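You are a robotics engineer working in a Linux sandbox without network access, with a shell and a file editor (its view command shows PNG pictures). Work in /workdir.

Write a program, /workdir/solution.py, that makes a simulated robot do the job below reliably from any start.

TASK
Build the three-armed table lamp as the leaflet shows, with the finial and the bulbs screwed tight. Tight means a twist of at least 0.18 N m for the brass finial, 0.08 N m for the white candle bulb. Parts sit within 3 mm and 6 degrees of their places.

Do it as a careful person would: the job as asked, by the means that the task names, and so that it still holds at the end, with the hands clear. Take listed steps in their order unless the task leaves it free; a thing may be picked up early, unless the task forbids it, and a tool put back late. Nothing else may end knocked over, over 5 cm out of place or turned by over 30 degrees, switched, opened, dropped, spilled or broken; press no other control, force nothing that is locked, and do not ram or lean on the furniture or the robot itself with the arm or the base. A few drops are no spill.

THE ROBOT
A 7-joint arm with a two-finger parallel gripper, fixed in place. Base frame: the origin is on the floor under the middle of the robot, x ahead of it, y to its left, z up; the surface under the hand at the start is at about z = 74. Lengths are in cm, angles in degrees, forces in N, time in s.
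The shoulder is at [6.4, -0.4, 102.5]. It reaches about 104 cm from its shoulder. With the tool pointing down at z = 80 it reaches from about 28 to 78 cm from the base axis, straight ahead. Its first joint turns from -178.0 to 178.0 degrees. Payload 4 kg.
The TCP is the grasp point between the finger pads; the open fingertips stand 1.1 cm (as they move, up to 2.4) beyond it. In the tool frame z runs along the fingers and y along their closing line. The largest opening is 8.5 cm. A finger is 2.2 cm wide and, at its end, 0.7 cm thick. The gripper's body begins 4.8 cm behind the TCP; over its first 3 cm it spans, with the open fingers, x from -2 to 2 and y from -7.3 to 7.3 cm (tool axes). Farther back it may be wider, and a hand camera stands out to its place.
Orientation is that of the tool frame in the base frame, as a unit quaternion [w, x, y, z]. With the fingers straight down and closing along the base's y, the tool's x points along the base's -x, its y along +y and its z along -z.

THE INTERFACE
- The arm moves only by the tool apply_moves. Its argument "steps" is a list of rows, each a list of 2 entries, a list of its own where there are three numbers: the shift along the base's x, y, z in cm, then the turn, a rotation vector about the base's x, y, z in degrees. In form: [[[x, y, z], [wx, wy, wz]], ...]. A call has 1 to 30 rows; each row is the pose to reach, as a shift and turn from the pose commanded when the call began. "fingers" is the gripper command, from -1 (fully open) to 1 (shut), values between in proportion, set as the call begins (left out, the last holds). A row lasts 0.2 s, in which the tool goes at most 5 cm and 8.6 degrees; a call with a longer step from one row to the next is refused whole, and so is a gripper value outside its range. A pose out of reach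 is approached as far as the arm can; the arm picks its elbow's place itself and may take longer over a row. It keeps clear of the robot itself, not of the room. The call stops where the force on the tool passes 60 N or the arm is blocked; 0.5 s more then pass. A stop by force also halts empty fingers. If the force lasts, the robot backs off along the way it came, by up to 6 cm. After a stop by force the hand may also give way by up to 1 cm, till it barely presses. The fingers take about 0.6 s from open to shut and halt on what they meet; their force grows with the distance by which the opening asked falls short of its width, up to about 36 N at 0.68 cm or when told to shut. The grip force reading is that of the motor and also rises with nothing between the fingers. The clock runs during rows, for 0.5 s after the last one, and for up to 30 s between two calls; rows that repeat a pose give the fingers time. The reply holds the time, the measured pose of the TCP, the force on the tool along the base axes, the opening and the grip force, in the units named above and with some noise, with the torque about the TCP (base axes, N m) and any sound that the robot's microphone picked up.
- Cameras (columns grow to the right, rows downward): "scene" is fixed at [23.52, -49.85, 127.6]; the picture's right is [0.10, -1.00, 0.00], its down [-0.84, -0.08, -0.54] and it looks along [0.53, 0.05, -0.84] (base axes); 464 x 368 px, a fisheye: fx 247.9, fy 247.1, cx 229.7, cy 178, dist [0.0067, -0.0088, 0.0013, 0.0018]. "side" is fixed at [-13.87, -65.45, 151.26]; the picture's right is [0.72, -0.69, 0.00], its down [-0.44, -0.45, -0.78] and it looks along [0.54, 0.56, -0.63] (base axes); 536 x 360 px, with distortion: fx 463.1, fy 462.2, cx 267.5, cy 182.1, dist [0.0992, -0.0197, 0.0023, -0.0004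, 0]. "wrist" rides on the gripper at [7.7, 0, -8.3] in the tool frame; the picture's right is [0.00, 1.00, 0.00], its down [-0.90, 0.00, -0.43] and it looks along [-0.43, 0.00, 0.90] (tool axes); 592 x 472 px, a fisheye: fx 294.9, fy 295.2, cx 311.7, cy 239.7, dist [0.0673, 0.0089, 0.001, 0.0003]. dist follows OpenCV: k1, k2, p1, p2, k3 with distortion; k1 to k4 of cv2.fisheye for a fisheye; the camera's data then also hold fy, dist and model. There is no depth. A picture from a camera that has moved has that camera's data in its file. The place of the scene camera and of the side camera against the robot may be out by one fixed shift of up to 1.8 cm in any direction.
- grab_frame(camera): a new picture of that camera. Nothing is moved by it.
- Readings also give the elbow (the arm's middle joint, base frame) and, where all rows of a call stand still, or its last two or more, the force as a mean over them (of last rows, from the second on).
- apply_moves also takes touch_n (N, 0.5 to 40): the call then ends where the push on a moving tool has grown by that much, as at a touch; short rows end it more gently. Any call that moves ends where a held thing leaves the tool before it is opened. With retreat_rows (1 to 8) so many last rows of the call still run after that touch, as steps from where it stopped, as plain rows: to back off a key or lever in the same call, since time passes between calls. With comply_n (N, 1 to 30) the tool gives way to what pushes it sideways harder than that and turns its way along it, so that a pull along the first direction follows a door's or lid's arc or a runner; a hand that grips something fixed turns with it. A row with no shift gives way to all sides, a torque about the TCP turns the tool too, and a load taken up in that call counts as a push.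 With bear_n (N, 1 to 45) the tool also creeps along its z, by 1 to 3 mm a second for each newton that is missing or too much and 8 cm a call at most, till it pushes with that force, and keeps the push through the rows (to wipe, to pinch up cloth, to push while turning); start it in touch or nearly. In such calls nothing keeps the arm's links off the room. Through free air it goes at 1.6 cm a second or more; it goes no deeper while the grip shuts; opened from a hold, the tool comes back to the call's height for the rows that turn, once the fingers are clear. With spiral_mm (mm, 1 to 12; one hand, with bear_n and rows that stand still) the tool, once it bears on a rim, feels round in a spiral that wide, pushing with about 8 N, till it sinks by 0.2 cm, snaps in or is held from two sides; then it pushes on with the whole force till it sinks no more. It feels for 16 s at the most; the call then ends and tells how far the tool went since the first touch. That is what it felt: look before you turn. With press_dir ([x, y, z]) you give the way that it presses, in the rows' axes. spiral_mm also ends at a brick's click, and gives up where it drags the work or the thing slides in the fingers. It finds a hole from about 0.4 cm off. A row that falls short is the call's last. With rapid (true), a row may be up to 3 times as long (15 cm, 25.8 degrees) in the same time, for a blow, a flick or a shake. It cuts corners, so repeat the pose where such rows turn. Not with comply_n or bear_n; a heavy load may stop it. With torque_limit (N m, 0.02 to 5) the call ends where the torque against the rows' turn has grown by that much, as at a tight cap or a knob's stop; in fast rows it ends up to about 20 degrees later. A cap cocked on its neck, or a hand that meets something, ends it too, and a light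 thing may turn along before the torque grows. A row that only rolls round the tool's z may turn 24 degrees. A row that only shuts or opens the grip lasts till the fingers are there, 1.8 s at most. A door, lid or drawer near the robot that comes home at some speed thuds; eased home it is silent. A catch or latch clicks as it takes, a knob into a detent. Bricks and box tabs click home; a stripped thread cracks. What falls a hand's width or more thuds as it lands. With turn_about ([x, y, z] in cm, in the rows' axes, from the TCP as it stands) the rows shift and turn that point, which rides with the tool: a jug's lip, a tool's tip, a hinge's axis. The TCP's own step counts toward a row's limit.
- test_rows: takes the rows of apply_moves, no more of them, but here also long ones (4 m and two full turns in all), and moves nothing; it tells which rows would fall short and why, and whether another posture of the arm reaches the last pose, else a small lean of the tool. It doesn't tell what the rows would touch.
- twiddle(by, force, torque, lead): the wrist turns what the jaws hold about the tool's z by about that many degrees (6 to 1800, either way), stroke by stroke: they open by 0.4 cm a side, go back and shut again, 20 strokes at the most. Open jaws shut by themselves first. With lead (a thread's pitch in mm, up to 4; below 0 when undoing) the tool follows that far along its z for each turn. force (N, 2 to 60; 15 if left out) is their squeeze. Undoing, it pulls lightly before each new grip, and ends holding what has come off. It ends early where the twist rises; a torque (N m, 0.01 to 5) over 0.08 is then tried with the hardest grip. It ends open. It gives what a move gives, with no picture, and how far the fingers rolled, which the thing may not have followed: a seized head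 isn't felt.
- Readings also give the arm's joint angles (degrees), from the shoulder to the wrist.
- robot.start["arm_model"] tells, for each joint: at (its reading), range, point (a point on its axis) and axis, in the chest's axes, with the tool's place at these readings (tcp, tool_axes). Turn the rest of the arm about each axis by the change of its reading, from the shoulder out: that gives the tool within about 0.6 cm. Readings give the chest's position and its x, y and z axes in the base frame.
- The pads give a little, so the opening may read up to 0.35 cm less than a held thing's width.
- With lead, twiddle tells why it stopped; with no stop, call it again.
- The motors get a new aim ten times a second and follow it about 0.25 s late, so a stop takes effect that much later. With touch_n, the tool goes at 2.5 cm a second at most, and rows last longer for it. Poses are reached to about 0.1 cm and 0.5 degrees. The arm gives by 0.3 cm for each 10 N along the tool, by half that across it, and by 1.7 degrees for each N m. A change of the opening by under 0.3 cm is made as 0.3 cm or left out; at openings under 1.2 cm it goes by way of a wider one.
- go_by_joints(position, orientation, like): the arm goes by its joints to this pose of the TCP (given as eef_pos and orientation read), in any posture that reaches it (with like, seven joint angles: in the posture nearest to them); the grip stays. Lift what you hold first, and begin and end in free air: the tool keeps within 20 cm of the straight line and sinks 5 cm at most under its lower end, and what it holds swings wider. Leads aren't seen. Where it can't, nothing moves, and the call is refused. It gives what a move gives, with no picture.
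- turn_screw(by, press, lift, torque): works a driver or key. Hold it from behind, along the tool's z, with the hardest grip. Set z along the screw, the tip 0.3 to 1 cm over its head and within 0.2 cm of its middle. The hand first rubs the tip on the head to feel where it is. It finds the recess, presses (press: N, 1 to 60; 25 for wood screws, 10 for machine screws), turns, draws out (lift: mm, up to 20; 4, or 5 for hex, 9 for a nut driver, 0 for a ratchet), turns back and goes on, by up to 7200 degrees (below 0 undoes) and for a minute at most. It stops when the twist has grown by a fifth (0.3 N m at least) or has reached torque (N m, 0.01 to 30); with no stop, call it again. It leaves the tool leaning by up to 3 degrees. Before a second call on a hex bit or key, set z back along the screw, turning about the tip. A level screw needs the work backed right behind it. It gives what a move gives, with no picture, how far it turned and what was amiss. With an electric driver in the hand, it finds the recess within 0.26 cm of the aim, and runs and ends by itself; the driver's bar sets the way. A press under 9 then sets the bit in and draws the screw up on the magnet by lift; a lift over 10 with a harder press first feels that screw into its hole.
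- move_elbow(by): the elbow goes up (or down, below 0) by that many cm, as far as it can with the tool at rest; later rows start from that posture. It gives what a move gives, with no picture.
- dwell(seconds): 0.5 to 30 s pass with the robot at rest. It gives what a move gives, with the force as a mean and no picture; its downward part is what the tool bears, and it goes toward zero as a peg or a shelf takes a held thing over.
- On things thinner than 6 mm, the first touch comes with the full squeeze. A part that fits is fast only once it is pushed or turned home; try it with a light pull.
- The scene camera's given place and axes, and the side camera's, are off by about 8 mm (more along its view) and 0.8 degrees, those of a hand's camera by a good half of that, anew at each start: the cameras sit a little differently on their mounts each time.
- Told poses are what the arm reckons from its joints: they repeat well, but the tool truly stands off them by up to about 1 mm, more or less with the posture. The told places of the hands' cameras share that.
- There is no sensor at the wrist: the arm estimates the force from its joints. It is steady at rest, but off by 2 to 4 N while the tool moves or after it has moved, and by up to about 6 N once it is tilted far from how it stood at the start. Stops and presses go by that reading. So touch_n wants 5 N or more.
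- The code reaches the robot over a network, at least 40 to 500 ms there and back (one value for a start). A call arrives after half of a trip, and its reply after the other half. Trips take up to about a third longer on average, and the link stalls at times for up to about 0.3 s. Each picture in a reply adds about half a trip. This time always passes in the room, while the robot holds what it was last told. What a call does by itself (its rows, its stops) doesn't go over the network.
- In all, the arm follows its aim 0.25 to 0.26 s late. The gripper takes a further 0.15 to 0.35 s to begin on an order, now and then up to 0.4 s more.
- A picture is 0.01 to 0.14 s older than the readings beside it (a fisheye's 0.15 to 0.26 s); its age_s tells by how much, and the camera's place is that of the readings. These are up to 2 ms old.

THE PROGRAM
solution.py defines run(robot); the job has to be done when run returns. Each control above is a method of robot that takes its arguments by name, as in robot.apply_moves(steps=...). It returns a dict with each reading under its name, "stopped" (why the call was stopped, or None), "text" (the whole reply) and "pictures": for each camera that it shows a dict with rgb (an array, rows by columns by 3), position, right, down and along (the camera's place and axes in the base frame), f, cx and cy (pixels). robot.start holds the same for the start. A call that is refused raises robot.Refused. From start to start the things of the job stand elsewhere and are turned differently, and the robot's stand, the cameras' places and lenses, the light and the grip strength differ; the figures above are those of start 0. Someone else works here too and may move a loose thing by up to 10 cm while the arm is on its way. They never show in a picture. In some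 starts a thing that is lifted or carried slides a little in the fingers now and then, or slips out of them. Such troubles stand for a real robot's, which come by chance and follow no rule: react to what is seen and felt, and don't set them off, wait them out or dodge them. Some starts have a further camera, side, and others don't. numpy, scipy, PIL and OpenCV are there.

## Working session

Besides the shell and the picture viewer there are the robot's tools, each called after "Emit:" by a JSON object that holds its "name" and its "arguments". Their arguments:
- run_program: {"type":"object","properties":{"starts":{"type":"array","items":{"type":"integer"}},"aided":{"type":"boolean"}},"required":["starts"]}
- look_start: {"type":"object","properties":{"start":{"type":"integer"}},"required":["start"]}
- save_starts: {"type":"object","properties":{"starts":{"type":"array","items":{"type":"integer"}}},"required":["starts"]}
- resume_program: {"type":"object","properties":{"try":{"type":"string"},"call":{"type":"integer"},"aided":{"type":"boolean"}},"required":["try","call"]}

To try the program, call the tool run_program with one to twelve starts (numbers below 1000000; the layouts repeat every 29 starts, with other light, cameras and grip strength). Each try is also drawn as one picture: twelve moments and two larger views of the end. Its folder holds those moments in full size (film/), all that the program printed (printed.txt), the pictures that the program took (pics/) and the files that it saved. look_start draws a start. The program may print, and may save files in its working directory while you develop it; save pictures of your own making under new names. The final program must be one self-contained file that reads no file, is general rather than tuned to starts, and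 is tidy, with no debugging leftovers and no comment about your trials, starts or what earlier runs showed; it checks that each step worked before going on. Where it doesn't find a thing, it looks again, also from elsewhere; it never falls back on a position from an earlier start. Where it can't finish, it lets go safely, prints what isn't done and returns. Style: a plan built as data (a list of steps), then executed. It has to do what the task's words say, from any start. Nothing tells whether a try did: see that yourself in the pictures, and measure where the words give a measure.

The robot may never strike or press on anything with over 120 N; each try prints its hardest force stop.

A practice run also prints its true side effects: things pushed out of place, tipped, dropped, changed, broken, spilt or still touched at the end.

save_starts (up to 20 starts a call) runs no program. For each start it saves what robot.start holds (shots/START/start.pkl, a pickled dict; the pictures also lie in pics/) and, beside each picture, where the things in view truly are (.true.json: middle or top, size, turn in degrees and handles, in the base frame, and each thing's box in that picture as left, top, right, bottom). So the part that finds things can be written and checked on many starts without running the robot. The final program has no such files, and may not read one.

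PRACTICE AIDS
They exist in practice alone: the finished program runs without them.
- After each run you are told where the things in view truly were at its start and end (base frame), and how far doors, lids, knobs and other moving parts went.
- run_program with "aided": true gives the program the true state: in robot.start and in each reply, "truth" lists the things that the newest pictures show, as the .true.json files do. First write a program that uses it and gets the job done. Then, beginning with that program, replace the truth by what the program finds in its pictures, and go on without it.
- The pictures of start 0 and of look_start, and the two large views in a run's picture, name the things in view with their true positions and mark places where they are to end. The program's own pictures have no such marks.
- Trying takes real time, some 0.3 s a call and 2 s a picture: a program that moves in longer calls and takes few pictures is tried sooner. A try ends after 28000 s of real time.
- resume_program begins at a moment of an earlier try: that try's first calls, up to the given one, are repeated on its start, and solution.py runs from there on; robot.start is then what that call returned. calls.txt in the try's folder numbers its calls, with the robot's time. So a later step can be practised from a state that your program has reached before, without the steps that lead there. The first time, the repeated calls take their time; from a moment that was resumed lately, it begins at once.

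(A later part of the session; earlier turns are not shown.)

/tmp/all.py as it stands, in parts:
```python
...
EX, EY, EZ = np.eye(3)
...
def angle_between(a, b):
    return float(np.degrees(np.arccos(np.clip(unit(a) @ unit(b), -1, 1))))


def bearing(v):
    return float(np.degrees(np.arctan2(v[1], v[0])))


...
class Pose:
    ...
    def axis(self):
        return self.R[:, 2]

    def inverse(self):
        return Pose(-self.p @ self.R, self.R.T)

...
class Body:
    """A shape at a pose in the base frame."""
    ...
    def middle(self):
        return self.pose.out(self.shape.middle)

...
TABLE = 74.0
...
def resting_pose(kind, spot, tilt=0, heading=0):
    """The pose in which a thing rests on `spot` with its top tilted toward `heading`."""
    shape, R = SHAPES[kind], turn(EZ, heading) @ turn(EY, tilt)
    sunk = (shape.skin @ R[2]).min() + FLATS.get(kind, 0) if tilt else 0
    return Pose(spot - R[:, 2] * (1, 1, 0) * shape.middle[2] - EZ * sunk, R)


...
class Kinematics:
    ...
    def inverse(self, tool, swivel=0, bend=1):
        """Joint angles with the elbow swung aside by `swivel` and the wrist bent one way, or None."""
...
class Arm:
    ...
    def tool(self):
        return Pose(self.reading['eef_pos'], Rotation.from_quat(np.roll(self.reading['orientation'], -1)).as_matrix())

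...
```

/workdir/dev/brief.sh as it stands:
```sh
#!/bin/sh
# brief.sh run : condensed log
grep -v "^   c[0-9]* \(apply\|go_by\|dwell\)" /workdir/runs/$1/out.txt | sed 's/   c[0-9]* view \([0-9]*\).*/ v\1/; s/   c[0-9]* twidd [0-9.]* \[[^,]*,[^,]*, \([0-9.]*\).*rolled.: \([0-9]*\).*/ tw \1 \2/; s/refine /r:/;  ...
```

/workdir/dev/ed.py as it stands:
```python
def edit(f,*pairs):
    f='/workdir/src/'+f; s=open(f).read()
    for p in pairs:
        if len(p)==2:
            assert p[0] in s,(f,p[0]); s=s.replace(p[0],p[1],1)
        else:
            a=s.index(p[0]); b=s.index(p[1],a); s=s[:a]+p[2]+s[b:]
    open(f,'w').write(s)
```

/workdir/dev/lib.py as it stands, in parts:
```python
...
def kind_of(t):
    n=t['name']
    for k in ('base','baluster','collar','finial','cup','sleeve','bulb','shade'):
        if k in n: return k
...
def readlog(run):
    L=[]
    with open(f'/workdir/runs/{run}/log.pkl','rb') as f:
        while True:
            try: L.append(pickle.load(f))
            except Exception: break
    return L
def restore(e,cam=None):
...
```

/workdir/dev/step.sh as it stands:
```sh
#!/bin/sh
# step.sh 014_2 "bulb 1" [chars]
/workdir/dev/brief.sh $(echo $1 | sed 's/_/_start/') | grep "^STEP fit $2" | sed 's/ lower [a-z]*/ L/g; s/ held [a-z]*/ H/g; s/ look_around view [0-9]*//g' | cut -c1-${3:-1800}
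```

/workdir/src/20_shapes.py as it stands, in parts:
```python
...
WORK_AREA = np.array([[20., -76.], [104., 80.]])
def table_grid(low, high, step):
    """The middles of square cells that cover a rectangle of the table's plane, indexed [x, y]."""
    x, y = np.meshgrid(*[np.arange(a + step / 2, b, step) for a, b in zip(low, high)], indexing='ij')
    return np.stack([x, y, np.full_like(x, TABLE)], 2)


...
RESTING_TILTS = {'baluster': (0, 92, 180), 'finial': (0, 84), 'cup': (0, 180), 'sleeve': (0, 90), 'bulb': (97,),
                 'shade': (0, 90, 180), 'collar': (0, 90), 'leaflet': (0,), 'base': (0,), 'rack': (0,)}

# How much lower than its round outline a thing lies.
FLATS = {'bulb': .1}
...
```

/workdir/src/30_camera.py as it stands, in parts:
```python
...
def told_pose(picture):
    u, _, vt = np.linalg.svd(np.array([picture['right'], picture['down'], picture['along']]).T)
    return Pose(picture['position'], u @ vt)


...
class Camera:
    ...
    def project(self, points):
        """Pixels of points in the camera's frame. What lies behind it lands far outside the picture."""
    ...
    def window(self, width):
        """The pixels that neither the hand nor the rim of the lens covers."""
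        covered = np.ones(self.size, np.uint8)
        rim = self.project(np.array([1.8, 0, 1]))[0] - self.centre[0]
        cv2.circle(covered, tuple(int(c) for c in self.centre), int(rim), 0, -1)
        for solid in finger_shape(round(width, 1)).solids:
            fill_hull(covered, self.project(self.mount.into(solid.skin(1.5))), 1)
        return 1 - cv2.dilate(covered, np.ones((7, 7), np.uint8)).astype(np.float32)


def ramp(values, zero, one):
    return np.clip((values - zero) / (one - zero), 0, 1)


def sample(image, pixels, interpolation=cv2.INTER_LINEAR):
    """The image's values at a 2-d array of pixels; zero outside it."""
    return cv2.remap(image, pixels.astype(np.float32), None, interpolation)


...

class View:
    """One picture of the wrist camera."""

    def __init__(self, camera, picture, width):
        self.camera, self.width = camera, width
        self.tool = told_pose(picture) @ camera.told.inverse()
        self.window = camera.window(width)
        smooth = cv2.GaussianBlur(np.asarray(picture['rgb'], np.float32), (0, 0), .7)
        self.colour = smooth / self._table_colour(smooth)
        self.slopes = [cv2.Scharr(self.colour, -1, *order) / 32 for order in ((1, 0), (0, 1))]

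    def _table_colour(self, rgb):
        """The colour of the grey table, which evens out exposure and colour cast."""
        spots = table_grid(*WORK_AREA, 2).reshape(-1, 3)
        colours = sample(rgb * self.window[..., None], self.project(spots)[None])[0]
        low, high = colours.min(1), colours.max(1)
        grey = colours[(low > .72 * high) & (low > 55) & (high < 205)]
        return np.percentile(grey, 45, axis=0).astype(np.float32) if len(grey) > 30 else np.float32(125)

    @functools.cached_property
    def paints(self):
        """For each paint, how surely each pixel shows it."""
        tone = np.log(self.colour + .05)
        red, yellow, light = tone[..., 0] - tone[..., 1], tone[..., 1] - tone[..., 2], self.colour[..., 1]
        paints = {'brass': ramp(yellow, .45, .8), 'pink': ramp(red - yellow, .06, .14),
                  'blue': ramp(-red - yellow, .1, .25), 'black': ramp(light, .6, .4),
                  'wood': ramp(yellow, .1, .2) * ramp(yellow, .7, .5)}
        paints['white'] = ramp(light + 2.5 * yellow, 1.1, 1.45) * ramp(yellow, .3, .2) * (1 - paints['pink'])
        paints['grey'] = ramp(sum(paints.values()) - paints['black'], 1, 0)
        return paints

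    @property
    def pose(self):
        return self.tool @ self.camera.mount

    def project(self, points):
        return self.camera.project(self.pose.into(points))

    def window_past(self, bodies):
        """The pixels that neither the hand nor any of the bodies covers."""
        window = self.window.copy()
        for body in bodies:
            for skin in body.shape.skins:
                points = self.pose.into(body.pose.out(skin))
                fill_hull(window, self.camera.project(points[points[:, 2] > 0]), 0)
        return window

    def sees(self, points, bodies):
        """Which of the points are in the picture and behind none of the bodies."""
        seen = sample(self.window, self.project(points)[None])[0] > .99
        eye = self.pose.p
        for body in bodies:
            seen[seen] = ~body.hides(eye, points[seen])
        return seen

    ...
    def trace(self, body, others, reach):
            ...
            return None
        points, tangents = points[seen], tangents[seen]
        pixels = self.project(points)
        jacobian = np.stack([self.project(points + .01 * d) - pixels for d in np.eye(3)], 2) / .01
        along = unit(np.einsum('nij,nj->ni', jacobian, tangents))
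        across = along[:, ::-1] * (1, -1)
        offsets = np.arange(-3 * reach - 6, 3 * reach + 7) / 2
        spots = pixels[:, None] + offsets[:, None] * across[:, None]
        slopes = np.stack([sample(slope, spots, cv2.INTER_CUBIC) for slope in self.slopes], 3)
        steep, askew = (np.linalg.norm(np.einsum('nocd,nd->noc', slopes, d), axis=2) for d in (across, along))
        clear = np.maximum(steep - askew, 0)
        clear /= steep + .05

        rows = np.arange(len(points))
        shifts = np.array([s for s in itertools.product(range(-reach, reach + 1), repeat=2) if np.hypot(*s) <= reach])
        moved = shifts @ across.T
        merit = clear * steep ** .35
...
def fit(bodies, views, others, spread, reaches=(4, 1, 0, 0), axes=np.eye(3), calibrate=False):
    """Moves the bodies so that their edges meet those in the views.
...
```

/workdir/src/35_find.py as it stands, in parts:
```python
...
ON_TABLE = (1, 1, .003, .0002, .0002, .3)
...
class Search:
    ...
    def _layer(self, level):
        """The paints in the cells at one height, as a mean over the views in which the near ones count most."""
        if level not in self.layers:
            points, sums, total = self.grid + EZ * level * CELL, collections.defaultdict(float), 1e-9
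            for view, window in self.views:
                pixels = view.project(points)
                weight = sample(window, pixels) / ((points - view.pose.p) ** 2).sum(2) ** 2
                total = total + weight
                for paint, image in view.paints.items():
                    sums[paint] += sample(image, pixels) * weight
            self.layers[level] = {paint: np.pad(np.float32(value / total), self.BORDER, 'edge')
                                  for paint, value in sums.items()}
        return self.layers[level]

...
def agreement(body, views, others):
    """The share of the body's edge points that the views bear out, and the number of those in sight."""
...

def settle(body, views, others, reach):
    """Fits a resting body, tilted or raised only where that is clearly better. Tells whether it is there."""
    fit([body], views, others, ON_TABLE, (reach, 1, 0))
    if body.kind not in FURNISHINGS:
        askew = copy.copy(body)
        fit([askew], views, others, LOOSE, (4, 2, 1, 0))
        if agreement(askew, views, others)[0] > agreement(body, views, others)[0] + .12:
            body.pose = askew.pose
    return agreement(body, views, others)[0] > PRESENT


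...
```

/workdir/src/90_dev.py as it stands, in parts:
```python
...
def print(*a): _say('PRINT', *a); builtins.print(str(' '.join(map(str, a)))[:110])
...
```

```bash
cd /workdir; cat dev/turns.py; python3 dev/turns.py 025; cat runs/025_start21/printed.txt | tail -20; ls runs/025_start21; grep -n "twidd" runs/025_start21/out.txt | cut -c1-260
```

```text
import sys; sys.path.insert(0,'/workdir/dev')
from lib import *
for f in sorted(sum([glob.glob(f'/workdir/runs/{r}_start*') for r in sys.argv[1:]],[])):
    L=readlog(f.split('/')[-1]); S=collections.defaultdict(list)
    for i,e in enumerate(L):
        if e['who'] in('screw_tight',) and e['truth']:
            tool=told_pose(e['picture'])@Pose(*e['told']).inverse()
            base=[t for t in e['truth'] if kind_of(t)=='base']; P=[t for t in e['truth'] if kind_of(t) in THREADS and np.linalg.norm(t['centre'][:2]-tool.p[:2])<1.5]
            if base and P: S[len(e['mounted'])].append(P[0]['yaw']-base[0]['yaw'])
    if S: print(f[-11:],[[int(wrap(v[0]-x)) for x in v[1::2]] for v in S.values()])
025_start13 [[12]]
025_start15 [[12], [-1], [-4], [-1]]
025_start16 [[14], [0], [-1]]
025_start18 [[7], [-1], [0], [1]]
025_start19 [[5], [-2], [0], [0]]
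025_start21 [[10, 11, 12], [-1], [0], [-6]]
025_start22 [[10], [-1], [-1], [0]]
025_start24 [[10], [-4], [0], [0]]
025_start28 [[14]]
mess sleeve 90: the fingers closed to 0.0 cm on the sleeve
fit the finial: a straight move ended early: stopped in row 9: the held thing left the tool; the commanded pos
fit the finial: the finial took a twist of only 0.22 N m
fit the finial: the finial took a twist of only 0.20 N m
fit the finial: the finial took a twist of only 0.22 N m
fit the finial: the finial took a twist of only 0.22 N m
fit cup 3: a straight move ended early: stopped in row 8: the held thing left the tool; the commanded pose is 
The lamp is built.
calls.txt
film
film.png
log.pkl
out.txt
pics
printed.txt
solution.py
271:   c287 twidd 674.1 [65.46, -5.93, 90.95]  F [0.3, -1.5, -1.0] w 4.12 j [13, 50, 42, 64, -32, 78, -150]  {'fingers rolled': 1030.0, 'strokes': 6}
272:   c288 twidd 747.0 [65.55, -5.96, 90.55]  F [-1.0, -1.2, -1.1] w 4.08 j [12, 50, 41, 65, -32, 76, -160]  {'fingers rolled': 910.0, 'strokes': 6}
273:   c289 twidd 784.8 [65.45, -5.91, 90.56]  F [-2.0, 0.0, -1.1] w 4.08 j [-6, 46, 0, 64, -1, 71, 0] STOP the twist at the wrist rose to the torque asked for {'fingers rolled': 219.0, 'strokes': 4}
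346:   c364 twidd 966.5 [65.45, -5.86, 91.37]  F [-1.3, -0.4, -1.2] w 4.2 j [-6, 45, -1, 63, 1, 71, 108] STOP the twist at the wrist rose to the torque asked for {'fingers rolled': 2.0, 'strokes': 2}
420:   c440 twidd 1192.1 [65.44, -5.94, 91.34]  F [-1.1, 0.8, -1.5] w 4.12 j [-5, 45, 3, 63, -2, 72, 59] STOP the twist at the wrist rose to the torque asked for {'fingers rolled': 23.0, 'strokes': 2}
494:   c516 twidd 1493.9 [65.44, -5.92, 91.35]  F [-0.9, 0.7, -1.9] w 4.16 j [-20, 49, -33, 62, 25, 75, 154] STOP the twist at the wrist rose to the torque asked for {'fingers rolled': 1.0, 'strokes': 2}
567:   c591 twidd 1678.1 [65.47, -5.91, 91.32]  F [-1.3, -1.2, -2.3] w 4.16 j [-6, 45, -1, 63, 1, 72, 48] STOP the twist at the wrist rose to the torque asked for {'fingers rolled': 1.0, 'strokes': 2}
1060:   c1020 twidd 2699.5 [62.79, 1.51, 88.35]  F [-0.9, 2.0, -3.8] w 5.0 j [25, 48, 45, 76, -34, 70, -153]  {'fingers rolled': 1030.0, 'strokes': 6}
1061:   c1021 twidd 2723.5 [62.77, 1.43, 88.4]  F [-2.2, 1.3, -5.3] w 4.92 j [0, 43, -4, 74, 4, 63, 19] STOP the twist at the wrist rose to the torque asked for {'fingers rolled': 32.0, 'strokes': 2}
1125:   c1074 twidd 2903.9 [60.49, -11.9, 88.14]  F [-0.5, 0.8, -2.2] w 4.84 j [13, 49, 50, 78, -39, 71, -165]  {'fingers rolled': 1030.0, 'strokes': 6}
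1126:   c1075 twidd 2927.6 [60.5, -11.9, 88.16]  F [-1.2, 0.2, -2.8] w 4.8 j [-12, 42, 2, 77, -1, 61, 8] STOP the twist at the wrist rose to the torque asked for {'fingers rolled': 31.0, 'strokes': 2}
1219:   c1154 twidd 3164.7 [73.22, -7.24, 88.28]  F [-0.9, 0.1, -3.0] w 5.0 j [2, 61, 30, 38, -26, 85, -160]  {'fingers rolled': 1030.0, 'strokes': 6}
1220:   c1155 twidd 3188.3 [73.24, -7.21, 88.24]  F [-1.9, -0.5, -5.0] w 4.96 j [-7, 60, -3, 37, 2, 83, 29] STOP the twist at the wrist rose to the torque asked for {'fingers rolled': 32.0, 'strokes': 2}
```

```bash
cd /workdir; dev/step.sh 025_16 "bulb 3" 5000; echo; dev/step.sh 025_13 "cup" 2500; echo;  dev/step.sh 025_25 "the collar" 1500
```

```text
STEP fit bulb 3 c607 1591.9 2310 142 pick bulb [80.89 -38.08 75.68] [.32 -.94 -.12] cost 2.1 lean 30 v123 r:bulb [-.1 -.07 .] [.87 86.] v124 r:bulb [-.01 . .] [.84 95.] v125 grasp [.59 . 1.36] [-45.67 .31 34.6] set_down view 126 v126 H [.59 . 1.36] [-45.67 .31 34.6] .51  L -.56 v127 r:bulb [-. -. .] [.86 87.] pick bulb [48.68 -29.29 75.68] [-.97 -.22 -.12] cost 4.3 lean 50 v128 r:bulb [-.11 -.09 .] [.9 78.] v129 r:bulb [-.01 . .] [.83 98.] v130 grasp [3.16 -. 4.37] [-41.89 .05 -39.09] deliver view 131MESS drop fit bulb 3 (5.051764848680142, 31.45251250178694)PRINT fit bulb 3: the bulb has slipped out of the fingers found [('bulb', [77.0, 14.4, 75.7], 97)] pick bulb [76.96 14.37 75.68] [-.69 -.71 -.12] cost 5.0 lean 40 v141 r:bulb [-.04 -.22 .] [.57 80.] v142 r:bulb [. -.02 .] [.54 98.] v143 grasp [3.61 .02 3.78] [-47.93 -.27 -31.39] deliver view 144 v144 H [3.62 .25 3.75] [-48.63 -1.97 -30.24] .5 UNSURE r:base [.02 -.24 .07] [.68 698.] set_down view 145 v145 H [3.62 .25 3.75] [-48.63 -1.97 -30.24] .36 UNSURE L -.15 v146 r:bulb [.01 -. .] [.58 80.] pick bulb [48.94 -28.99 75.68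] [-.96 .24 -.12] cost 5.5 lean 40 v147 r:bulb [-.04 -.01 .] [.39 104.] v148 r:bulb [. .01 .] [.39 130.] v149 grasp [-3.63 .01 3.83] [47.94 -.16 -31.37] deliver view 150 v150 H [-3.63 .01 3.83] [47.94 -.16 -31.37] .18  r:base [-.15 .2 -.01] [.79 484.] v151 H [-3.63 .01 3.83] [47.94 -.16 -31.37] .25  r:base [-.01 -.04 -.01] [.74 550.] L -.69 set_down view 152 v152 H [-3.63 .01 3.83] [47.94 -.16 -31.37] .32 UNSURE L .06 v153 r:bulb [-.04 -. .] [.4 102.] pick bulb [49.05 -29.12 75.68] [-.96 -.25 -.12] cost 4.8 lean 40 v154 r:bulb [.01 -.03 .] [.41 104.] v155 r:bulb [-.02 .03 .] [.37 132.]PRINT fit bulb 3: the bulb is not where it should be found [] pick bulb [49.08 -29.01 75.68] [-.96 -.25 -.12] cost 6.2 lean 20 v166 r:bulb [-.05 -.14 .] [.57 82.] v167 r:bulb [-. -.01 .] [.49 106.] v168 grasp [4.46 -.01 2.32] [-55.83 .12 -12.89] deliver view 169 v169 H [4.46 -.01 2.32] [-55.83 .12 -12.89] .2  r:base [-.12 -.12 -.09] [.58 507.] v170 H [4.46 -.01 2.32] [-55.83 .12 -12.89] .25  r:base [.12 .07 -.1] [.58 673.] v171 H [4.46 -.01 2.32] [-55.83 .12 -12.89] .23  r:base [.06 -.04 -.12] [.6 677.] L -.35 v172 r:base [.01 -.01 -.12] [.55 552.]PRINT fit bulb 3: the bulb is not on its seat found [('bulb', [64.5, -19.0, 75.7], 97)] pick bulb [64.49 -18.98 75.68] [.01 -.99 -.12] cost 5.4 lean 30 v183 r:bulb [-.01 -.12 .] [.42 92.] v184 r:bulb [-.05 -.1 .] [.35 109.]PRINT fit bulb 3: the bulb is not where it should be found [] pick bulb [64.52 -18.78 75.52] [-.07 -.98 .17] cost 6.0 lean 50 v195 r:bulb [.04 -.19 .] [.57 80.] v196 r:bulb [.01 -.02 .] [.49 100.] v197 grasp [2.06 -.01 5.28] [-28.66 .08 -49.62] deliver view 198 v198 H [2.06 -.01 5.28] [-28.66 .08 -49.62] .32  r:base [.03 -.15 .03] [.74 855.] v199 H [2.06 -.01 5.28] [-28.66 .08 -49.62] .35  r:base [-. -.02 .03] [.66 1011.] L -.66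 set_down view 200 v200 H [2.06 -.01 5.28] [-28.66 .08 -49.62] .3 UNSURE L -.69 v201 r:bulb [.01 .02 .] [.53 73.] pick bulb [49.44 -28.5 75.68] [-.33 .94 -.12] cost 5.0 lean 40 v202 r:bulb [.11 .06 .] [.37 104.]PRINT fit bulb 3: the bulb is not where it should be found [] pick bulb [49.63 -28.44 75.68] [-.31 .94 -.12] cost 7.2 lean 50 v213 r:bulb [-.18 -.1 .] [.55 78.] v214 r:bulb [. -. .] [.46 98.] v215 grasp [3.14 -.01 4.43] [-41.62 .09 -39.37] deliver view 216 v216 H [3.14 -.01 4.43] [-41.62 .09 -39.37] .38  r:base [-. -.04 -.] [.68 845.] v217 H [3.14 -.01 4.43] [-41.62 .09 -39.37] .42  r:base [.02 -.06 -.07] [.66 1040.] v218 H [3.14 -.01 4.43] [-41.62 .09 -39.37] .41  r:base [.05 -.03 -.08] [.66 1030.] L -.68 set_down view 219 v219 H [3.14 -.01 4.43] [-41.62 .09 -39.37] .17 UNSURE L .08 v220 r:bulb [.02 -.01 .] [.56 78.] pick bulb [49.04 -28.98 75.68] [-.96 .25 -.12] cost 7.8 lean 10 v221 r:bulb [-.01 .06 .] [.54 88.] v222 r:bulb [-.03 .01 .] [.44 113.] v223 grasp [4.66 .02 1.32] [-57.22 -.29 -2.95] deliver view 224 v224 H [4.66 .02 1.32] [-57.22 -.29 -2.95] .21  r:base [.02 -.1 .11] [.46 306.] v225 H [4.66 .02 1.32] [-57.22 -.29 -2.95] .26  r:base [.04 -.13 .04] [.55 613.] v226 H [4.66 .02 1.32] [-57.22 -.29 -2.95] .25  r:base [. -.01 .05] [.54 602.] L -.61 set_down view 227 v227 H [4.66 .02 1.32] [-57.22 -.29 -2.95] .31 UNSURE L .01 v228 r:bulb [. -. .] [.53 86.] pick bulb [48.94 -29.02 75.68] [-.7 .71 -.12] cost 6.6 lean 30 v229 r:bulb [-.01 .06 .] [.4 104.] v230 r:bulb [-.01 -.05 .] [.4 134.] v231 grasp [-4.15 -.01 3.11] [52.75 .06 -22.37] deliver view 232 v232 H [-4.15 -.01 3.11] [52.75 .06 -22.37] .52  r:base [.04 .06 .01] [.78 424.] v233 H [-4.15 -.01 3.11] [52.75 .06 -22.37] .5  r:base [-.02 -.02 .01] [.7 500.] L -.68 set_down view 234 v234 H [-4.15 -.01 3.11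] [52.75 .06 -22.37] .51 UNSURE L .06 v235 r:bulb [-.04 .02 .] [.45 100.] pick bulb [48.95 -28.85 75.68] [-.67 -.73 -.12] cost 7.3 lean 40 v236 r:bulb [.01 -.06 .] [.38 104.] v237 r:bulb [.02 -. .] [.34 132.]PRINT fit bulb 3: the bulb is not where it should be found [] pick bulb [49. -28.82 75.68] [-.68 

STEP fit cup 1 c130 470.0 895 56 pick cup [65.34 15.21 74.73] [-. -. 1.] cost .0 lean 0 v31 r:cup [.1 . .] [.88 186.] v32 r:cup [.04 -.01 .] [.85 250.] v33 grasp [.06 .04 2.28] [. .09 -57.3] deliver view 34MESS drop fit cup 1 (6.963994009556066, 251.5589336370165)PRINT fit cup 1: the cup has slipped out of the fingers found [] found [] found [] pick cup [50.82 47.27 74.73] [-. -. 1.] cost .1 lean 0 v60 r:cup [.06 .02 .] [.86 186.] v61 r:cup [.01 -.01 .] [.85 248.] v62 grasp [.02 .04 2.22] [-.11 -.2 -57.3] deliver view 63 v63 H [.02 .04 2.22] [-.11 -.2 -57.3] .84  r:base [.05 -.01 -.04] [.72 333.] v64 H [.02 .04 2.22] [-.11 -.2 -57.3] .87  r:base [-.02 -.02 -.07] [.7 322.] v65 H [.02 .04 2.22] [-.11 -.2 -57.3] .86  r:base [. . -.08] [.7 329.] L .0 v66 r:base [.04 -.03 -.04] [.74 443.]
STEP fit cup 2 c267 806.8 1156 102 pick cup [43.18 15.43 74.72] [. -. 1.] cost .1 lean 0 v67 r:cup [.02 -.01 .] [.86 186.] v68 r:cup [.02 -. .] [.88 249.] v69 grasp [.03 .05 2.24] [-.1 -.23 -57.3] deliver view 70MESS drop fit cup 2 (3.4356986843284454, 233.59780985316462)PRINT fit cup 2: the cup has slipped out of the fingers found [('cup', [48.5, -19.1, 74.7], 0)] found [] found [] pick cup [48.55 -19.09 74.73] [. -. 1.] cost .4 lean 0 v96 r:cup [.01 -.02 .] [.85 186.] v97 r:cup [-. -.02 .] [.81 249.] v98 grasp [.05 .04 2.18] [.02 .06 -57.3] deliver view 99 v99 H [.05 .04 2.18] [.02 .06 -57.3] .85  r:base [.04 -.06 -.04] [.67 622.] v100 H [.05 .04 2.18] [.02 .06 -57.3] .84  r:base [.03 -.01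 -.05] [.64 615.] L -.06 v101 r:base [.03 . -.06] [.67 664.]
STEP fit cup 3 c399 1190.2 1508 147PRINT fit cup 3: no cup was found found []

STEP fit the collar c56 92.8 435 48 pick collar [48.87 -10.03 74.59] [-. . 1.] cost .9 lean 0 v16 r:collar [-.03 -.03 -.] [.9 72.] v17 r:collar [.01 -.02 -.] [.88 91.] v18 grasp [.03 .01 2.63] [.02 .15 -57.3] deliver view 19MESS drop fit the collar (5.448484690202394, 215.4053443954702)PRINT fit the collar: the collar has slipped out of the fingers found [] found [] found []PRINT fit the collar: no collar was found found [] found [] found []PRINT fit the collar: no collar was found found [] found [] found []PRINT fit the collar: no collar was found found [] found [] found []PRINT fit the collar: no collar was found found [] found [] found []PRINT fit the collar: no collar was found found [] found [] found []PRINT fit the collar: no collar was found found [] found [] found []PRINT fit the collar: no collar was found
```

```bash
cd /workdir; cat > dev/t9.py <<'E'
import sys; sys.path.insert(0,'/workdir/dev')
from lib import *
C=collections.defaultdict(set)
for f in sorted(glob.glob('/workdir/runs/02[45]_start*')+glob.glob('/workdir/runs/01[2-5]_start*')):
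    r=f.split('/')[-1]
    try: L=readlog(r)
    except Exception: continue
    for i,e in enumerate(L):
        if not isinstance(e,dict): continue
        for t in e.get('truth') or []:
            k=kind_of(t)
            if k and k!='base' and t['centre'][2]<80.5 and t['tilt']>2 and not (e['held'] and e['held'][0]==k) and e['who'] in('look_around','set_down'):
                C[k,t['tilt'],t['centre'][2]].add((r[:3]+'_'+r[9:],round(t['centre'][0]),round(t['centre'][1])))
for k in sorted(C):
    b=Body(k[0],resting_pose(k[0],TABLE*EZ,k[1]))
    print(k,round(b.middle[2],2),len(C[k]),sorted(C[k])[:2])
E
python3 dev/t9.py
```

```text
('baluster', 90, 75.8) 75.92 8 [('015_0', 61, 13), ('015_10', 54, 11)]
('baluster', 180, 77.2) 77.2 1 [('015_6', 47, -13)]
('bulb', 78, 75.5) 75.53 6 [('025_16', 47, -29), ('025_16', 48, -30)]
('bulb', 86, 75.6) 75.54 1 [('014_17', 52, 10)]
('bulb', 97, 75.6) 75.68 118 [('012_0', 42, -37), ('012_0', 42, -7)]
('bulb', 99, 75.6) 75.69 3 [('014_4', 59, 19), ('014_4', 62, -5)]
('bulb', 108, 75.8) 75.89 2 [('025_16', 62, -14), ('025_16', 64, -20)]
('collar', 13, 75.7) 74.92 1 [('025_25', 58, 7)]
('collar', 90, 75.5) 75.54 7 [('015_0', 59, 11), ('015_0', 63, -17)]
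('cup', 21, 75.4) 75.22 1 [('025_13', 53, -1)]
('finial', 82, 75.4) 75.43 3 [('014_7', 63, 22), ('025_16', 72, 5)]
('finial', 84, 75.4) 75.36 35 [('012_0', 34, -28), ('012_6', 67, -20)]
('finial', 90, 75.4) 75.31 1 [('014_9', 72, 6)]
('shade', 90, 76.8) 76.93 1 [('015_8', 51, 21)]
('shade', 90, 76.9) 76.93 6 [('015_0', 65, 25), ('015_10', 61, -21)]
('sleeve', 90, 75.3) 75.34 7 [('025_15', 61, 23), ('025_18', 55, -7)]
('sleeve', 180, 75.9) 75.94 1 [('025_18', 57, -13)]
```

```bash
cd /workdir/dev; cat > /tmp/e.py <<'E'
from ed import edit
edit('30_camera.py',
("""        return 1 - cv2.dilate(covered, np.ones((7, 7), np.uint8)).astype(np.float32)
""","""        return 255 * (1 - cv2.dilate(covered, np.ones((7, 7), np.uint8)))
"""),
('''        """The pixels that neither the hand nor the rim of the lens covers."""''','''        """A mask of the pixels that neither the hand nor the rim of the lens covers."""'''),
("""    return cv2.remap(image, pixels.astype(np.float32), None, interpolation)
""","""    return np.float32(cv2.remap(image, np.float32(pixels), None, interpolation))
"""),
("class View:","    @property\n    def pose",'''class View:
    """One picture of the wrist camera."""
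    SLOPE_UNIT = 1 / 4096

    def __init__(self, camera, picture, width):
        self.camera, self.width, self.rgb = camera, width, np.uint8(picture['rgb'])
        self.tool = told_pose(picture) @ camera.told.inverse()
        self.window = camera.window(width)
        colour = self._colour()
        self.slopes = [np.int16(cv2.Scharr(colour, -1, *order) / 32 / self.SLOPE_UNIT) for order in ((1, 0), (0, 1))]

    def _colour(self):
        """The picture divided by the colour of the grey table, which evens out exposure and colour cast."""
        smooth = cv2.GaussianBlur(np.float32(self.rgb), (0, 0), .7)
        pixels = self.project(table_grid(*WORK_AREA, 2))
        colours = sample(smooth, pixels)[sample(self.window, pixels) == 255]
        low, high = colours.min(1), colours.max(1)
        grey = colours[(low > .72 * high) & (low > 55) & (high < 205)]
        return smooth / np.float32(np.percentile(grey, 45, axis=0) if len(grey) > 30 else 125)

    @functools.cached_property
    def paints(self):
        """For each paint, how surely each pixel shows it, from 0 to 255."""
        colour = self._colour()
        tone = np.log(colour + .05)
        red, yellow, light = tone[..., 0] - tone[..., 1], tone[..., 1] - tone[..., 2], colour[..., 1]
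        paints = {'brass': ramp(yellow, .45, .8), 'pink': ramp(red - yellow, .06, .14),
                  'blue': ramp(-red - yellow, .1, .25), 'black': ramp(light, .6, .4),
                  'wood': ramp(yellow, .1, .2) * ramp(yellow, .7, .5)}
        paints['white'] = ramp(light + 2.5 * yellow, 1.1, 1.45) * ramp(yellow, .3, .2) * (1 - paints['pink'])
        paints['grey'] = ramp(sum(paints.values()) - paints['black'], 1, 0)
        return {paint: np.uint8(255 * image) for paint, image in paints.items()}

'''),
("[0] > .99","[0] == 255"),
('''        """The pixels that neither the hand nor any of the bodies covers."""''','''        """A mask of the pixels that neither the hand nor any of the bodies covers."""'''),
("for slope in self.slopes], 3)","for slope in self.slopes], 3) * self.SLOPE_UNIT"),
)
edit('35_find.py',
("sums[paint] += sample(image, pixels) * weight","sums[paint] += sample(image, pixels) / 255 * weight"),
("weight = sample(window, pixels) / (","weight = sample(window, pixels) / 255 / ("),
("def settle(",'''def other_rests(body, views, others):
    """A lying part as it would be on each of its flats and either way round, fitted to the views."""
    spot, heading = (*body.middle[:2], TABLE), bearing(body.pose.axis)
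    tilts = LYING_TILTS.get(body.kind, ()) if abs(body.pose.axis[2]) < .5 else ()
    rests = [Body(body.kind, resting_pose(body.kind, spot, tilt, heading + flip)) for tilt in tilts for flip in (0, 180)]
    for rest in rests:
        fit([rest], views, others, ON_TABLE, (8, 4, 2, 0, 0))
    return rests


def settle('''))
edit('20_shapes.py',
("# How much lower","""# The angles at which a thing may come to lie after a fall.
LYING_TILTS = {'baluster': (76, 92, 102), 'finial': (84, 90), 'bulb': (78, 86, 97, 108), 'shade': (90,)}
# How much lower"""),
("(0,), 'rack': (0,)}\n\n","(0,), 'rack': (0,)}\n"))
E
python3 /tmp/e.py 2>&1 || PYTHONPATH=. python3 /tmp/e.py
cat > t10.py <<'E'
import sys; sys.path.insert(0,'/workdir/dev')
from lib import *
def test(tag,b,V,O,T):
    t=[t for t in T if kind_of(t)==b.kind and np.linalg.norm(t['centre']-b.middle)<2.5]
    O=[o for o in O if o is not b]
    R=other_rests(b,V,O)
    if not R or not t: return
    fit([b],V,O,ON_TABLE,(5,2,0,0))
    s=[agreement(r,V,O)[0] for r in R]; s0=agreement(b,V,O)[0]
    d=[x for x,r in zip(s,R) if angle_between(r.pose.axis,b.pose.axis)>4]
    print(tag,b.kind,'true',t[0]['tilt'],'cur',round(angle_between(b.pose.axis,EZ)),round(s0,2),np.array(s),'margin %.2f'%(max(d)-s0),flush=True)
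for r in sys.argv[1:]:
    L=readlog(r.replace('_','_start'))
    for i,e in enumerate(L):
        if not e['truth'] or not e['things']: continue
        if e['who']=='pick' and L[i-1]['who']!='pick' and not e['held']:
            v,B,h=restore(e); P=[b for b in B if b.kind in LYING_TILTS]
            if not P: continue
            if L[i-1]['who']=='look_around':
                V=[restore(x,v.camera)[0] for x in L[i-10:i]]; T=[t for x in L[i-10:i] for t in x['truth']]
                for b in P: test(f'{r}:{i} survey',b,V,B,T)
            b=min(P,key=lambda b:np.linalg.norm((b.middle-v.tool.p)[:2]))
            if np.linalg.norm((b.middle-v.tool.p)[:2])<6: test(f'{r}:{i} pick',b,[v],B,L[i+1]['truth'] if i+1<len(L) else [])
        if e['who']=='set_down' and not e['held'] and i+1<len(L):
            v,B,h=restore(e); b=B[-1]; fit([b],[v],B,ON_TABLE,(14,6)); test(f'{r}:{i} down',b,[v],B,L[i+1]['truth'])
E
cd ..; (python3 dev/t10.py 025_16 025_15 025_18 025_19 014_17 > /tmp/a.txt 2>&1 &  python3 dev/t10.py 025_21 025_22 025_24 014_4 014_7 014_9 015_0 015_10 > /tmp/b.txt 2>&1; wait); cat /tmp/a.txt /tmp/b.txt | wc -l; cat /tmp/a.txt /tmp/b.txt | awk '$NF>-0.02' | cut -c1-170
```

```text
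Traceback (most recent call last):
  File "/tmp/e.py", line 1, in <module>
    from ed import edit
ModuleNotFoundError: No module named 'ed'
257
025_16:83 pick bulb true 97 cur 97 0.82 [0.6  0.33 0.71 0.38 0.82 0.33 0.82 0.55] margin -0.01
025_16:102 pick bulb true 97 cur 97 0.88 [0.83 0.49 0.87 0.25 0.88 0.32 0.82 0.5 ] margin -0.01
025_16:128 pick bulb true 97 cur 97 0.9 [0.88 0.38 0.9  0.34 0.9  0.38 0.76 0.5 ] margin 0.00
025_16:141 survey bulb true 78 cur 97 0.59 [0.5  0.8  0.49 0.72 0.59 0.53 0.6  0.43] margin 0.21
025_16:141 pick bulb true 78 cur 97 0.57 [0.53 0.9  0.55 0.34 0.57 0.25 0.52 0.75] margin 0.32
025_16:146 down bulb true 78 cur 97 0.58 [0.55 0.91 0.56 0.91 0.58 0.82 0.48 0.78] margin 0.33
025_16:147 pick bulb true 78 cur 97 0.39 [0.38 0.8  0.43 0.64 0.39 0.43 0.5  0.33] margin 0.42
025_16:153 down bulb true 78 cur 97 0.4 [0.32 0.73 0.39 0.64 0.4  0.36 0.54 0.36] margin 0.33
025_16:154 pick bulb true 78 cur 97 0.4 [0.38 0.76 0.44 0.63 0.4  0.43 0.5  0.32] margin 0.36
025_16:166 survey bulb true 78 cur 97 0.64 [0.5  0.84 0.54 0.71 0.63 0.53 0.58 0.47] margin 0.21
025_16:166 pick bulb true 78 cur 97 0.57 [0.49 0.39 0.51 0.77 0.57 0.69 0.55 0.66] margin 0.20
025_16:183 survey bulb true 108 cur 97 0.47 [0.57 0.61 0.55 0.68 0.47 0.71 0.49 0.81] margin 0.34
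025_16:183 pick bulb true 108 cur 97 0.42 [0.48 0.31 0.46 0.3  0.42 0.3  0.37 0.79] margin 0.37
025_16:195 survey bulb true 108 cur 80 0.59 [0.58 0.59 0.55 0.64 0.47 0.7  0.5  0.81] margin 0.22
025_16:195 pick bulb true 108 cur 80 0.57 [0.57 0.3  0.56 0.44 0.58 0.28 0.6  0.47] margin 0.03
025_16:201 down bulb true 78 cur 97 0.53 [0.45 0.36 0.5  0.38 0.53 0.66 0.58 0.58] margin 0.13
025_16:202 pick bulb true 78 cur 97 0.37 [0.39 0.79 0.44 0.54 0.38 0.4  0.49 0.32] margin 0.42
025_16:213 survey bulb true 78 cur 97 0.59 [0.47 0.88 0.5  0.74 0.59 0.65 0.61 0.55] margin 0.29
025_16:213 pick bulb true 78 cur 97 0.55 [0.48 0.93 0.54 0.91 0.55 0.83 0.48 0.57] margin 0.38
025_16:220 down bulb true 78 cur 97 0.56 [0.49 0.94 0.55 0.84 0.56 0.76 0.52 0.53] margin 0.38
025_16:221 pick bulb true 78 cur 97 0.54 [0.44 0.88 0.45 0.39 0.54 0.66 0.53 0.41] margin 0.33
025_16:228 down bulb true 78 cur 97 0.53 [0.45 0.83 0.44 0.74 0.53 0.64 0.55 0.61] margin 0.30
025_16:229 pick bulb true 78 cur 97 0.4 [0.42 0.8  0.44 0.64 0.4  0.46 0.51 0.34] margin 0.40
025_16:235 down bulb true 78 cur 97 0.45 [0.44 0.78 0.46 0.64 0.46 0.51 0.51 0.39] margin 0.33
025_16:236 pick bulb true 78 cur 97 0.38 [0.4  0.71 0.5  0.61 0.39 0.43 0.52 0.36] margin 0.33
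025_16:248 survey bulb true 78 cur 97 0.63 [0.5  0.81 0.54 0.69 0.63 0.59 0.62 0.54] margin 0.18
025_16:248 pick bulb true 78 cur 97 0.59 [0.55 0.86 0.56 0.71 0.59 0.77 0.52 0.64] margin 0.27
025_16:255 down bulb true 78 cur 97 0.54 [0.52 0.92 0.51 0.89 0.54 0.85 0.48 0.75] margin 0.38
025_16:256 pick bulb true 78 cur 97 0.53 [0.47 0.38 0.49 0.76 0.53 0.71 0.48 0.7 ] margin 0.23
025_15:80 pick bulb true 97 cur 97 0.85 [0.85 0.27 0.86 0.55 0.85 0.33 0.69 0.53] margin 0.01
025_18:152 pick bulb true 97 cur 97 0.78 [0.75 0.36 0.79 0.52 0.78 0.25 0.73 0.47] margin 0.01
025_18:165 pick bulb true 97 cur 97 0.91 [0.88 0.29 0.91 0.29 0.91 0.28 0.72 0.32] margin 0.00
014_17:103 pick bulb true 97 cur 97 0 [0 0 0 0 0 0 0 0] margin 0.00
014_17:119 pick bulb true 97 cur 97 0.89 [0.83 0.23 0.91 0.27 0.88 0.28 0.79 0.49] margin 0.02
025_21:10 survey finial true 84 cur 84 0.68 [0.68 0.22 0.68 0.26] margin 0.01
025_21:23 survey finial true 84 cur 84 0.7 [0.7  0.28 0.71 0.29] margin 0.01
025_21:185 pick bulb true 97 cur 97 0.93 [0.9  0.31 0.96 0.29 0.93 0.22 0.72 0.27] margin 0.03
025_21:190 down bulb true 97 cur 97 0.9 [0.87 0.32 0.9  0.29 0.9  0.29 0.77 0.3 ] margin 0.00
025_21:199 pick bulb true 97 cur 97 0.89 [0.89 0.48 0.89 0.28 0.89 0.24 0.73 0.5 ] margin 0.01
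025_22:92 pick bulb true 97 cur 97 0.8 [0.8  0.29 0.78 0.31 0.8  0.33 0.81 0.48] margin 0.01
025_24:104 down bulb true 97 cur 97 0.92 [0.92 0.34 0.94 0.27 0.92 0.22 0.9  0.53] margin 0.02
025_24:110 down bulb true 97 cur 97 0.91 [0.86 0.26 0.9  0.25 0.91 0.24 0.8  0.26] margin -0.01
025_24:120 pick bulb true 97 cur 97 0.87 [0.82 0.4  0.86 0.3  0.87 0.57 0.85 0.57] margin -0.01
025_24:125 down bulb true 97 cur 97 0.9 [0.89 0.41 0.92 0.27 0.9  0.26 0.83 0.25] margin 0.02
025_24:126 pick bulb true 97 cur 97 0.94 [0.9  0.37 0.95 0.31 0.93 0.26 0.84 0.54] margin 0.01
025_24:131 down bulb true 97 cur 97 0.95 [0.89 0.33 0.95 0.29 0.95 0.23 0.83 0.51] margin 0.00
014_4:71 pick bulb true 97 cur 97 0.87 [0.83 0.54 0.87 0.55 0.87 0.56 0.71 0.55] margin 0.00
014_9:27 pick finial true 90 cur 84 0.5 [0.98 0.32 0.95 0.3 ] margin 0.45
014_9:91 pick bulb true 97 cur 97 0.93 [0.87 0.25 0.92 0.27 0.94 0.27 0.83 0.5 ] margin -0.01
014_9:107 pick bulb true 97 cur 97 0.81 [0.68 0.44 0.73 0.53 0.8  0.48 0.81 0.48] margin 0.00
015_0:105 pick bulb true 97 cur 97 0.98 [0.91 0.26 0.98 0.27 0.98 0.26 0.79 0.5 ] margin -0.00
```

```bash
cd /workdir; for f in runs/01[2-5]_start*/out.txt runs/02[45]*/out.txt; do grep -B3 "^PRINT" $f | grep -E "^PRINT|MESS" | awk -v f=$(echo $f | cut -d/ -f2) '/MESS/{m=1;next} {if(!m) print f, substr($0,7,120); m=0}'; done | grep -E "left the tool|slipped|moved|closed" 
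```

```text
012_start0 fit bulb 2: go_by_joints was refused: it found no way there; nothing moved
012_start0 fit bulb 2: go_by_joints was refused: it found no way there; nothing moved
012_start0 fit bulb 2: go_by_joints was refused: it found no way there; nothing moved
012_start0 fit bulb 2: go_by_joints was refused: it found no way there; nothing moved
012_start0 fit bulb 2: go_by_joints was refused: it found no way there; nothing moved
012_start6 fit bulb 1: go_by_joints was refused: it found no way there; nothing moved
012_start6 fit bulb 1: go_by_joints was refused: it found no way there; nothing moved
012_start6 fit bulb 3: go_by_joints was refused: it found no way there; nothing moved
012_start6 fit bulb 3: go_by_joints was refused: it found no way there; nothing moved
012_start6 fit bulb 3: go_by_joints was refused: it found no way there; nothing moved
012_start6 fit bulb 3: go_by_joints was refused: it found no way there; nothing moved
012_start6 fit bulb 3: go_by_joints was refused: it found no way there; nothing moved
014_start17 fit cup 2: the fingers closed to 0.0 cm on the cup
014_start20 fit cup 1: the fingers closed to 0.0 cm on the cup
014_start4 fit shade 2: a straight move ended early: stopped in row 6: the held thing left the tool; the commanded pose is now the 
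014_start5 fit the collar: a straight move ended early: stopped in row 12: the held thing left the tool; the commanded pose is now 
014_start5 fit cup 3: a straight move ended early: stopped in row 11: the held thing left the tool; the commanded pose is now the m
014_start7 fit shade 3: a straight move ended early: stopped in row 7: the held thing left the tool; the commanded pose is now the 
015_start11 fit shade 2: a move ended early: the held thing left the tool; the commanded pose is now the measured one
015_start11 fit shade 2: a straight move ended early: stopped in row 5: the held thing left the tool; the commanded pose is now the 
015_start6 mess collar 90: the fingers closed to 0.0 cm on the collar
025_start13 fit cup 1: the cup has slipped out of the fingers
025_start13 fit cup 2: the cup has slipped out of the fingers
025_start16 fit the finial: the finial has slipped out of the fingers
025_start16 fit bulb 2: the bulb has slipped out of the fingers
025_start16 fit bulb 3: the bulb has slipped out of the fingers
025_start18 fit the collar: the fingers closed to 0.0 cm on the collar
025_start18 fit the finial: the finial has slipped out of the fingers
025_start18 fit sleeve 1: the sleeve has slipped out of the fingers
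025_start18 fit sleeve 2: the sleeve has slipped out of the fingers
025_start18 fit shade 2: the shade has slipped out of the fingers
025_start21 mess sleeve 90: the fingers closed to 0.0 cm on the sleeve
025_start21 fit the finial: a straight move ended early: stopped in row 9: the held thing left the tool; the commanded pose is now t
025_start21 fit cup 3: a straight move ended early: stopped in row 8: the held thing left the tool; the commanded pose is now the me
025_start25 fit the collar: the collar has slipped out of the fingers
025_start28 fit the collar: the collar has slipped out of the fingers
025_start28 fit the finial: the finial has slipped out of the fingers
025_start28 fit cup 3: a straight move ended early: stopped in row 5: the held thing left the tool; the commanded pose is now the me
025_start28 fit sleeve 1: the sleeve has slipped out of the fingers
```

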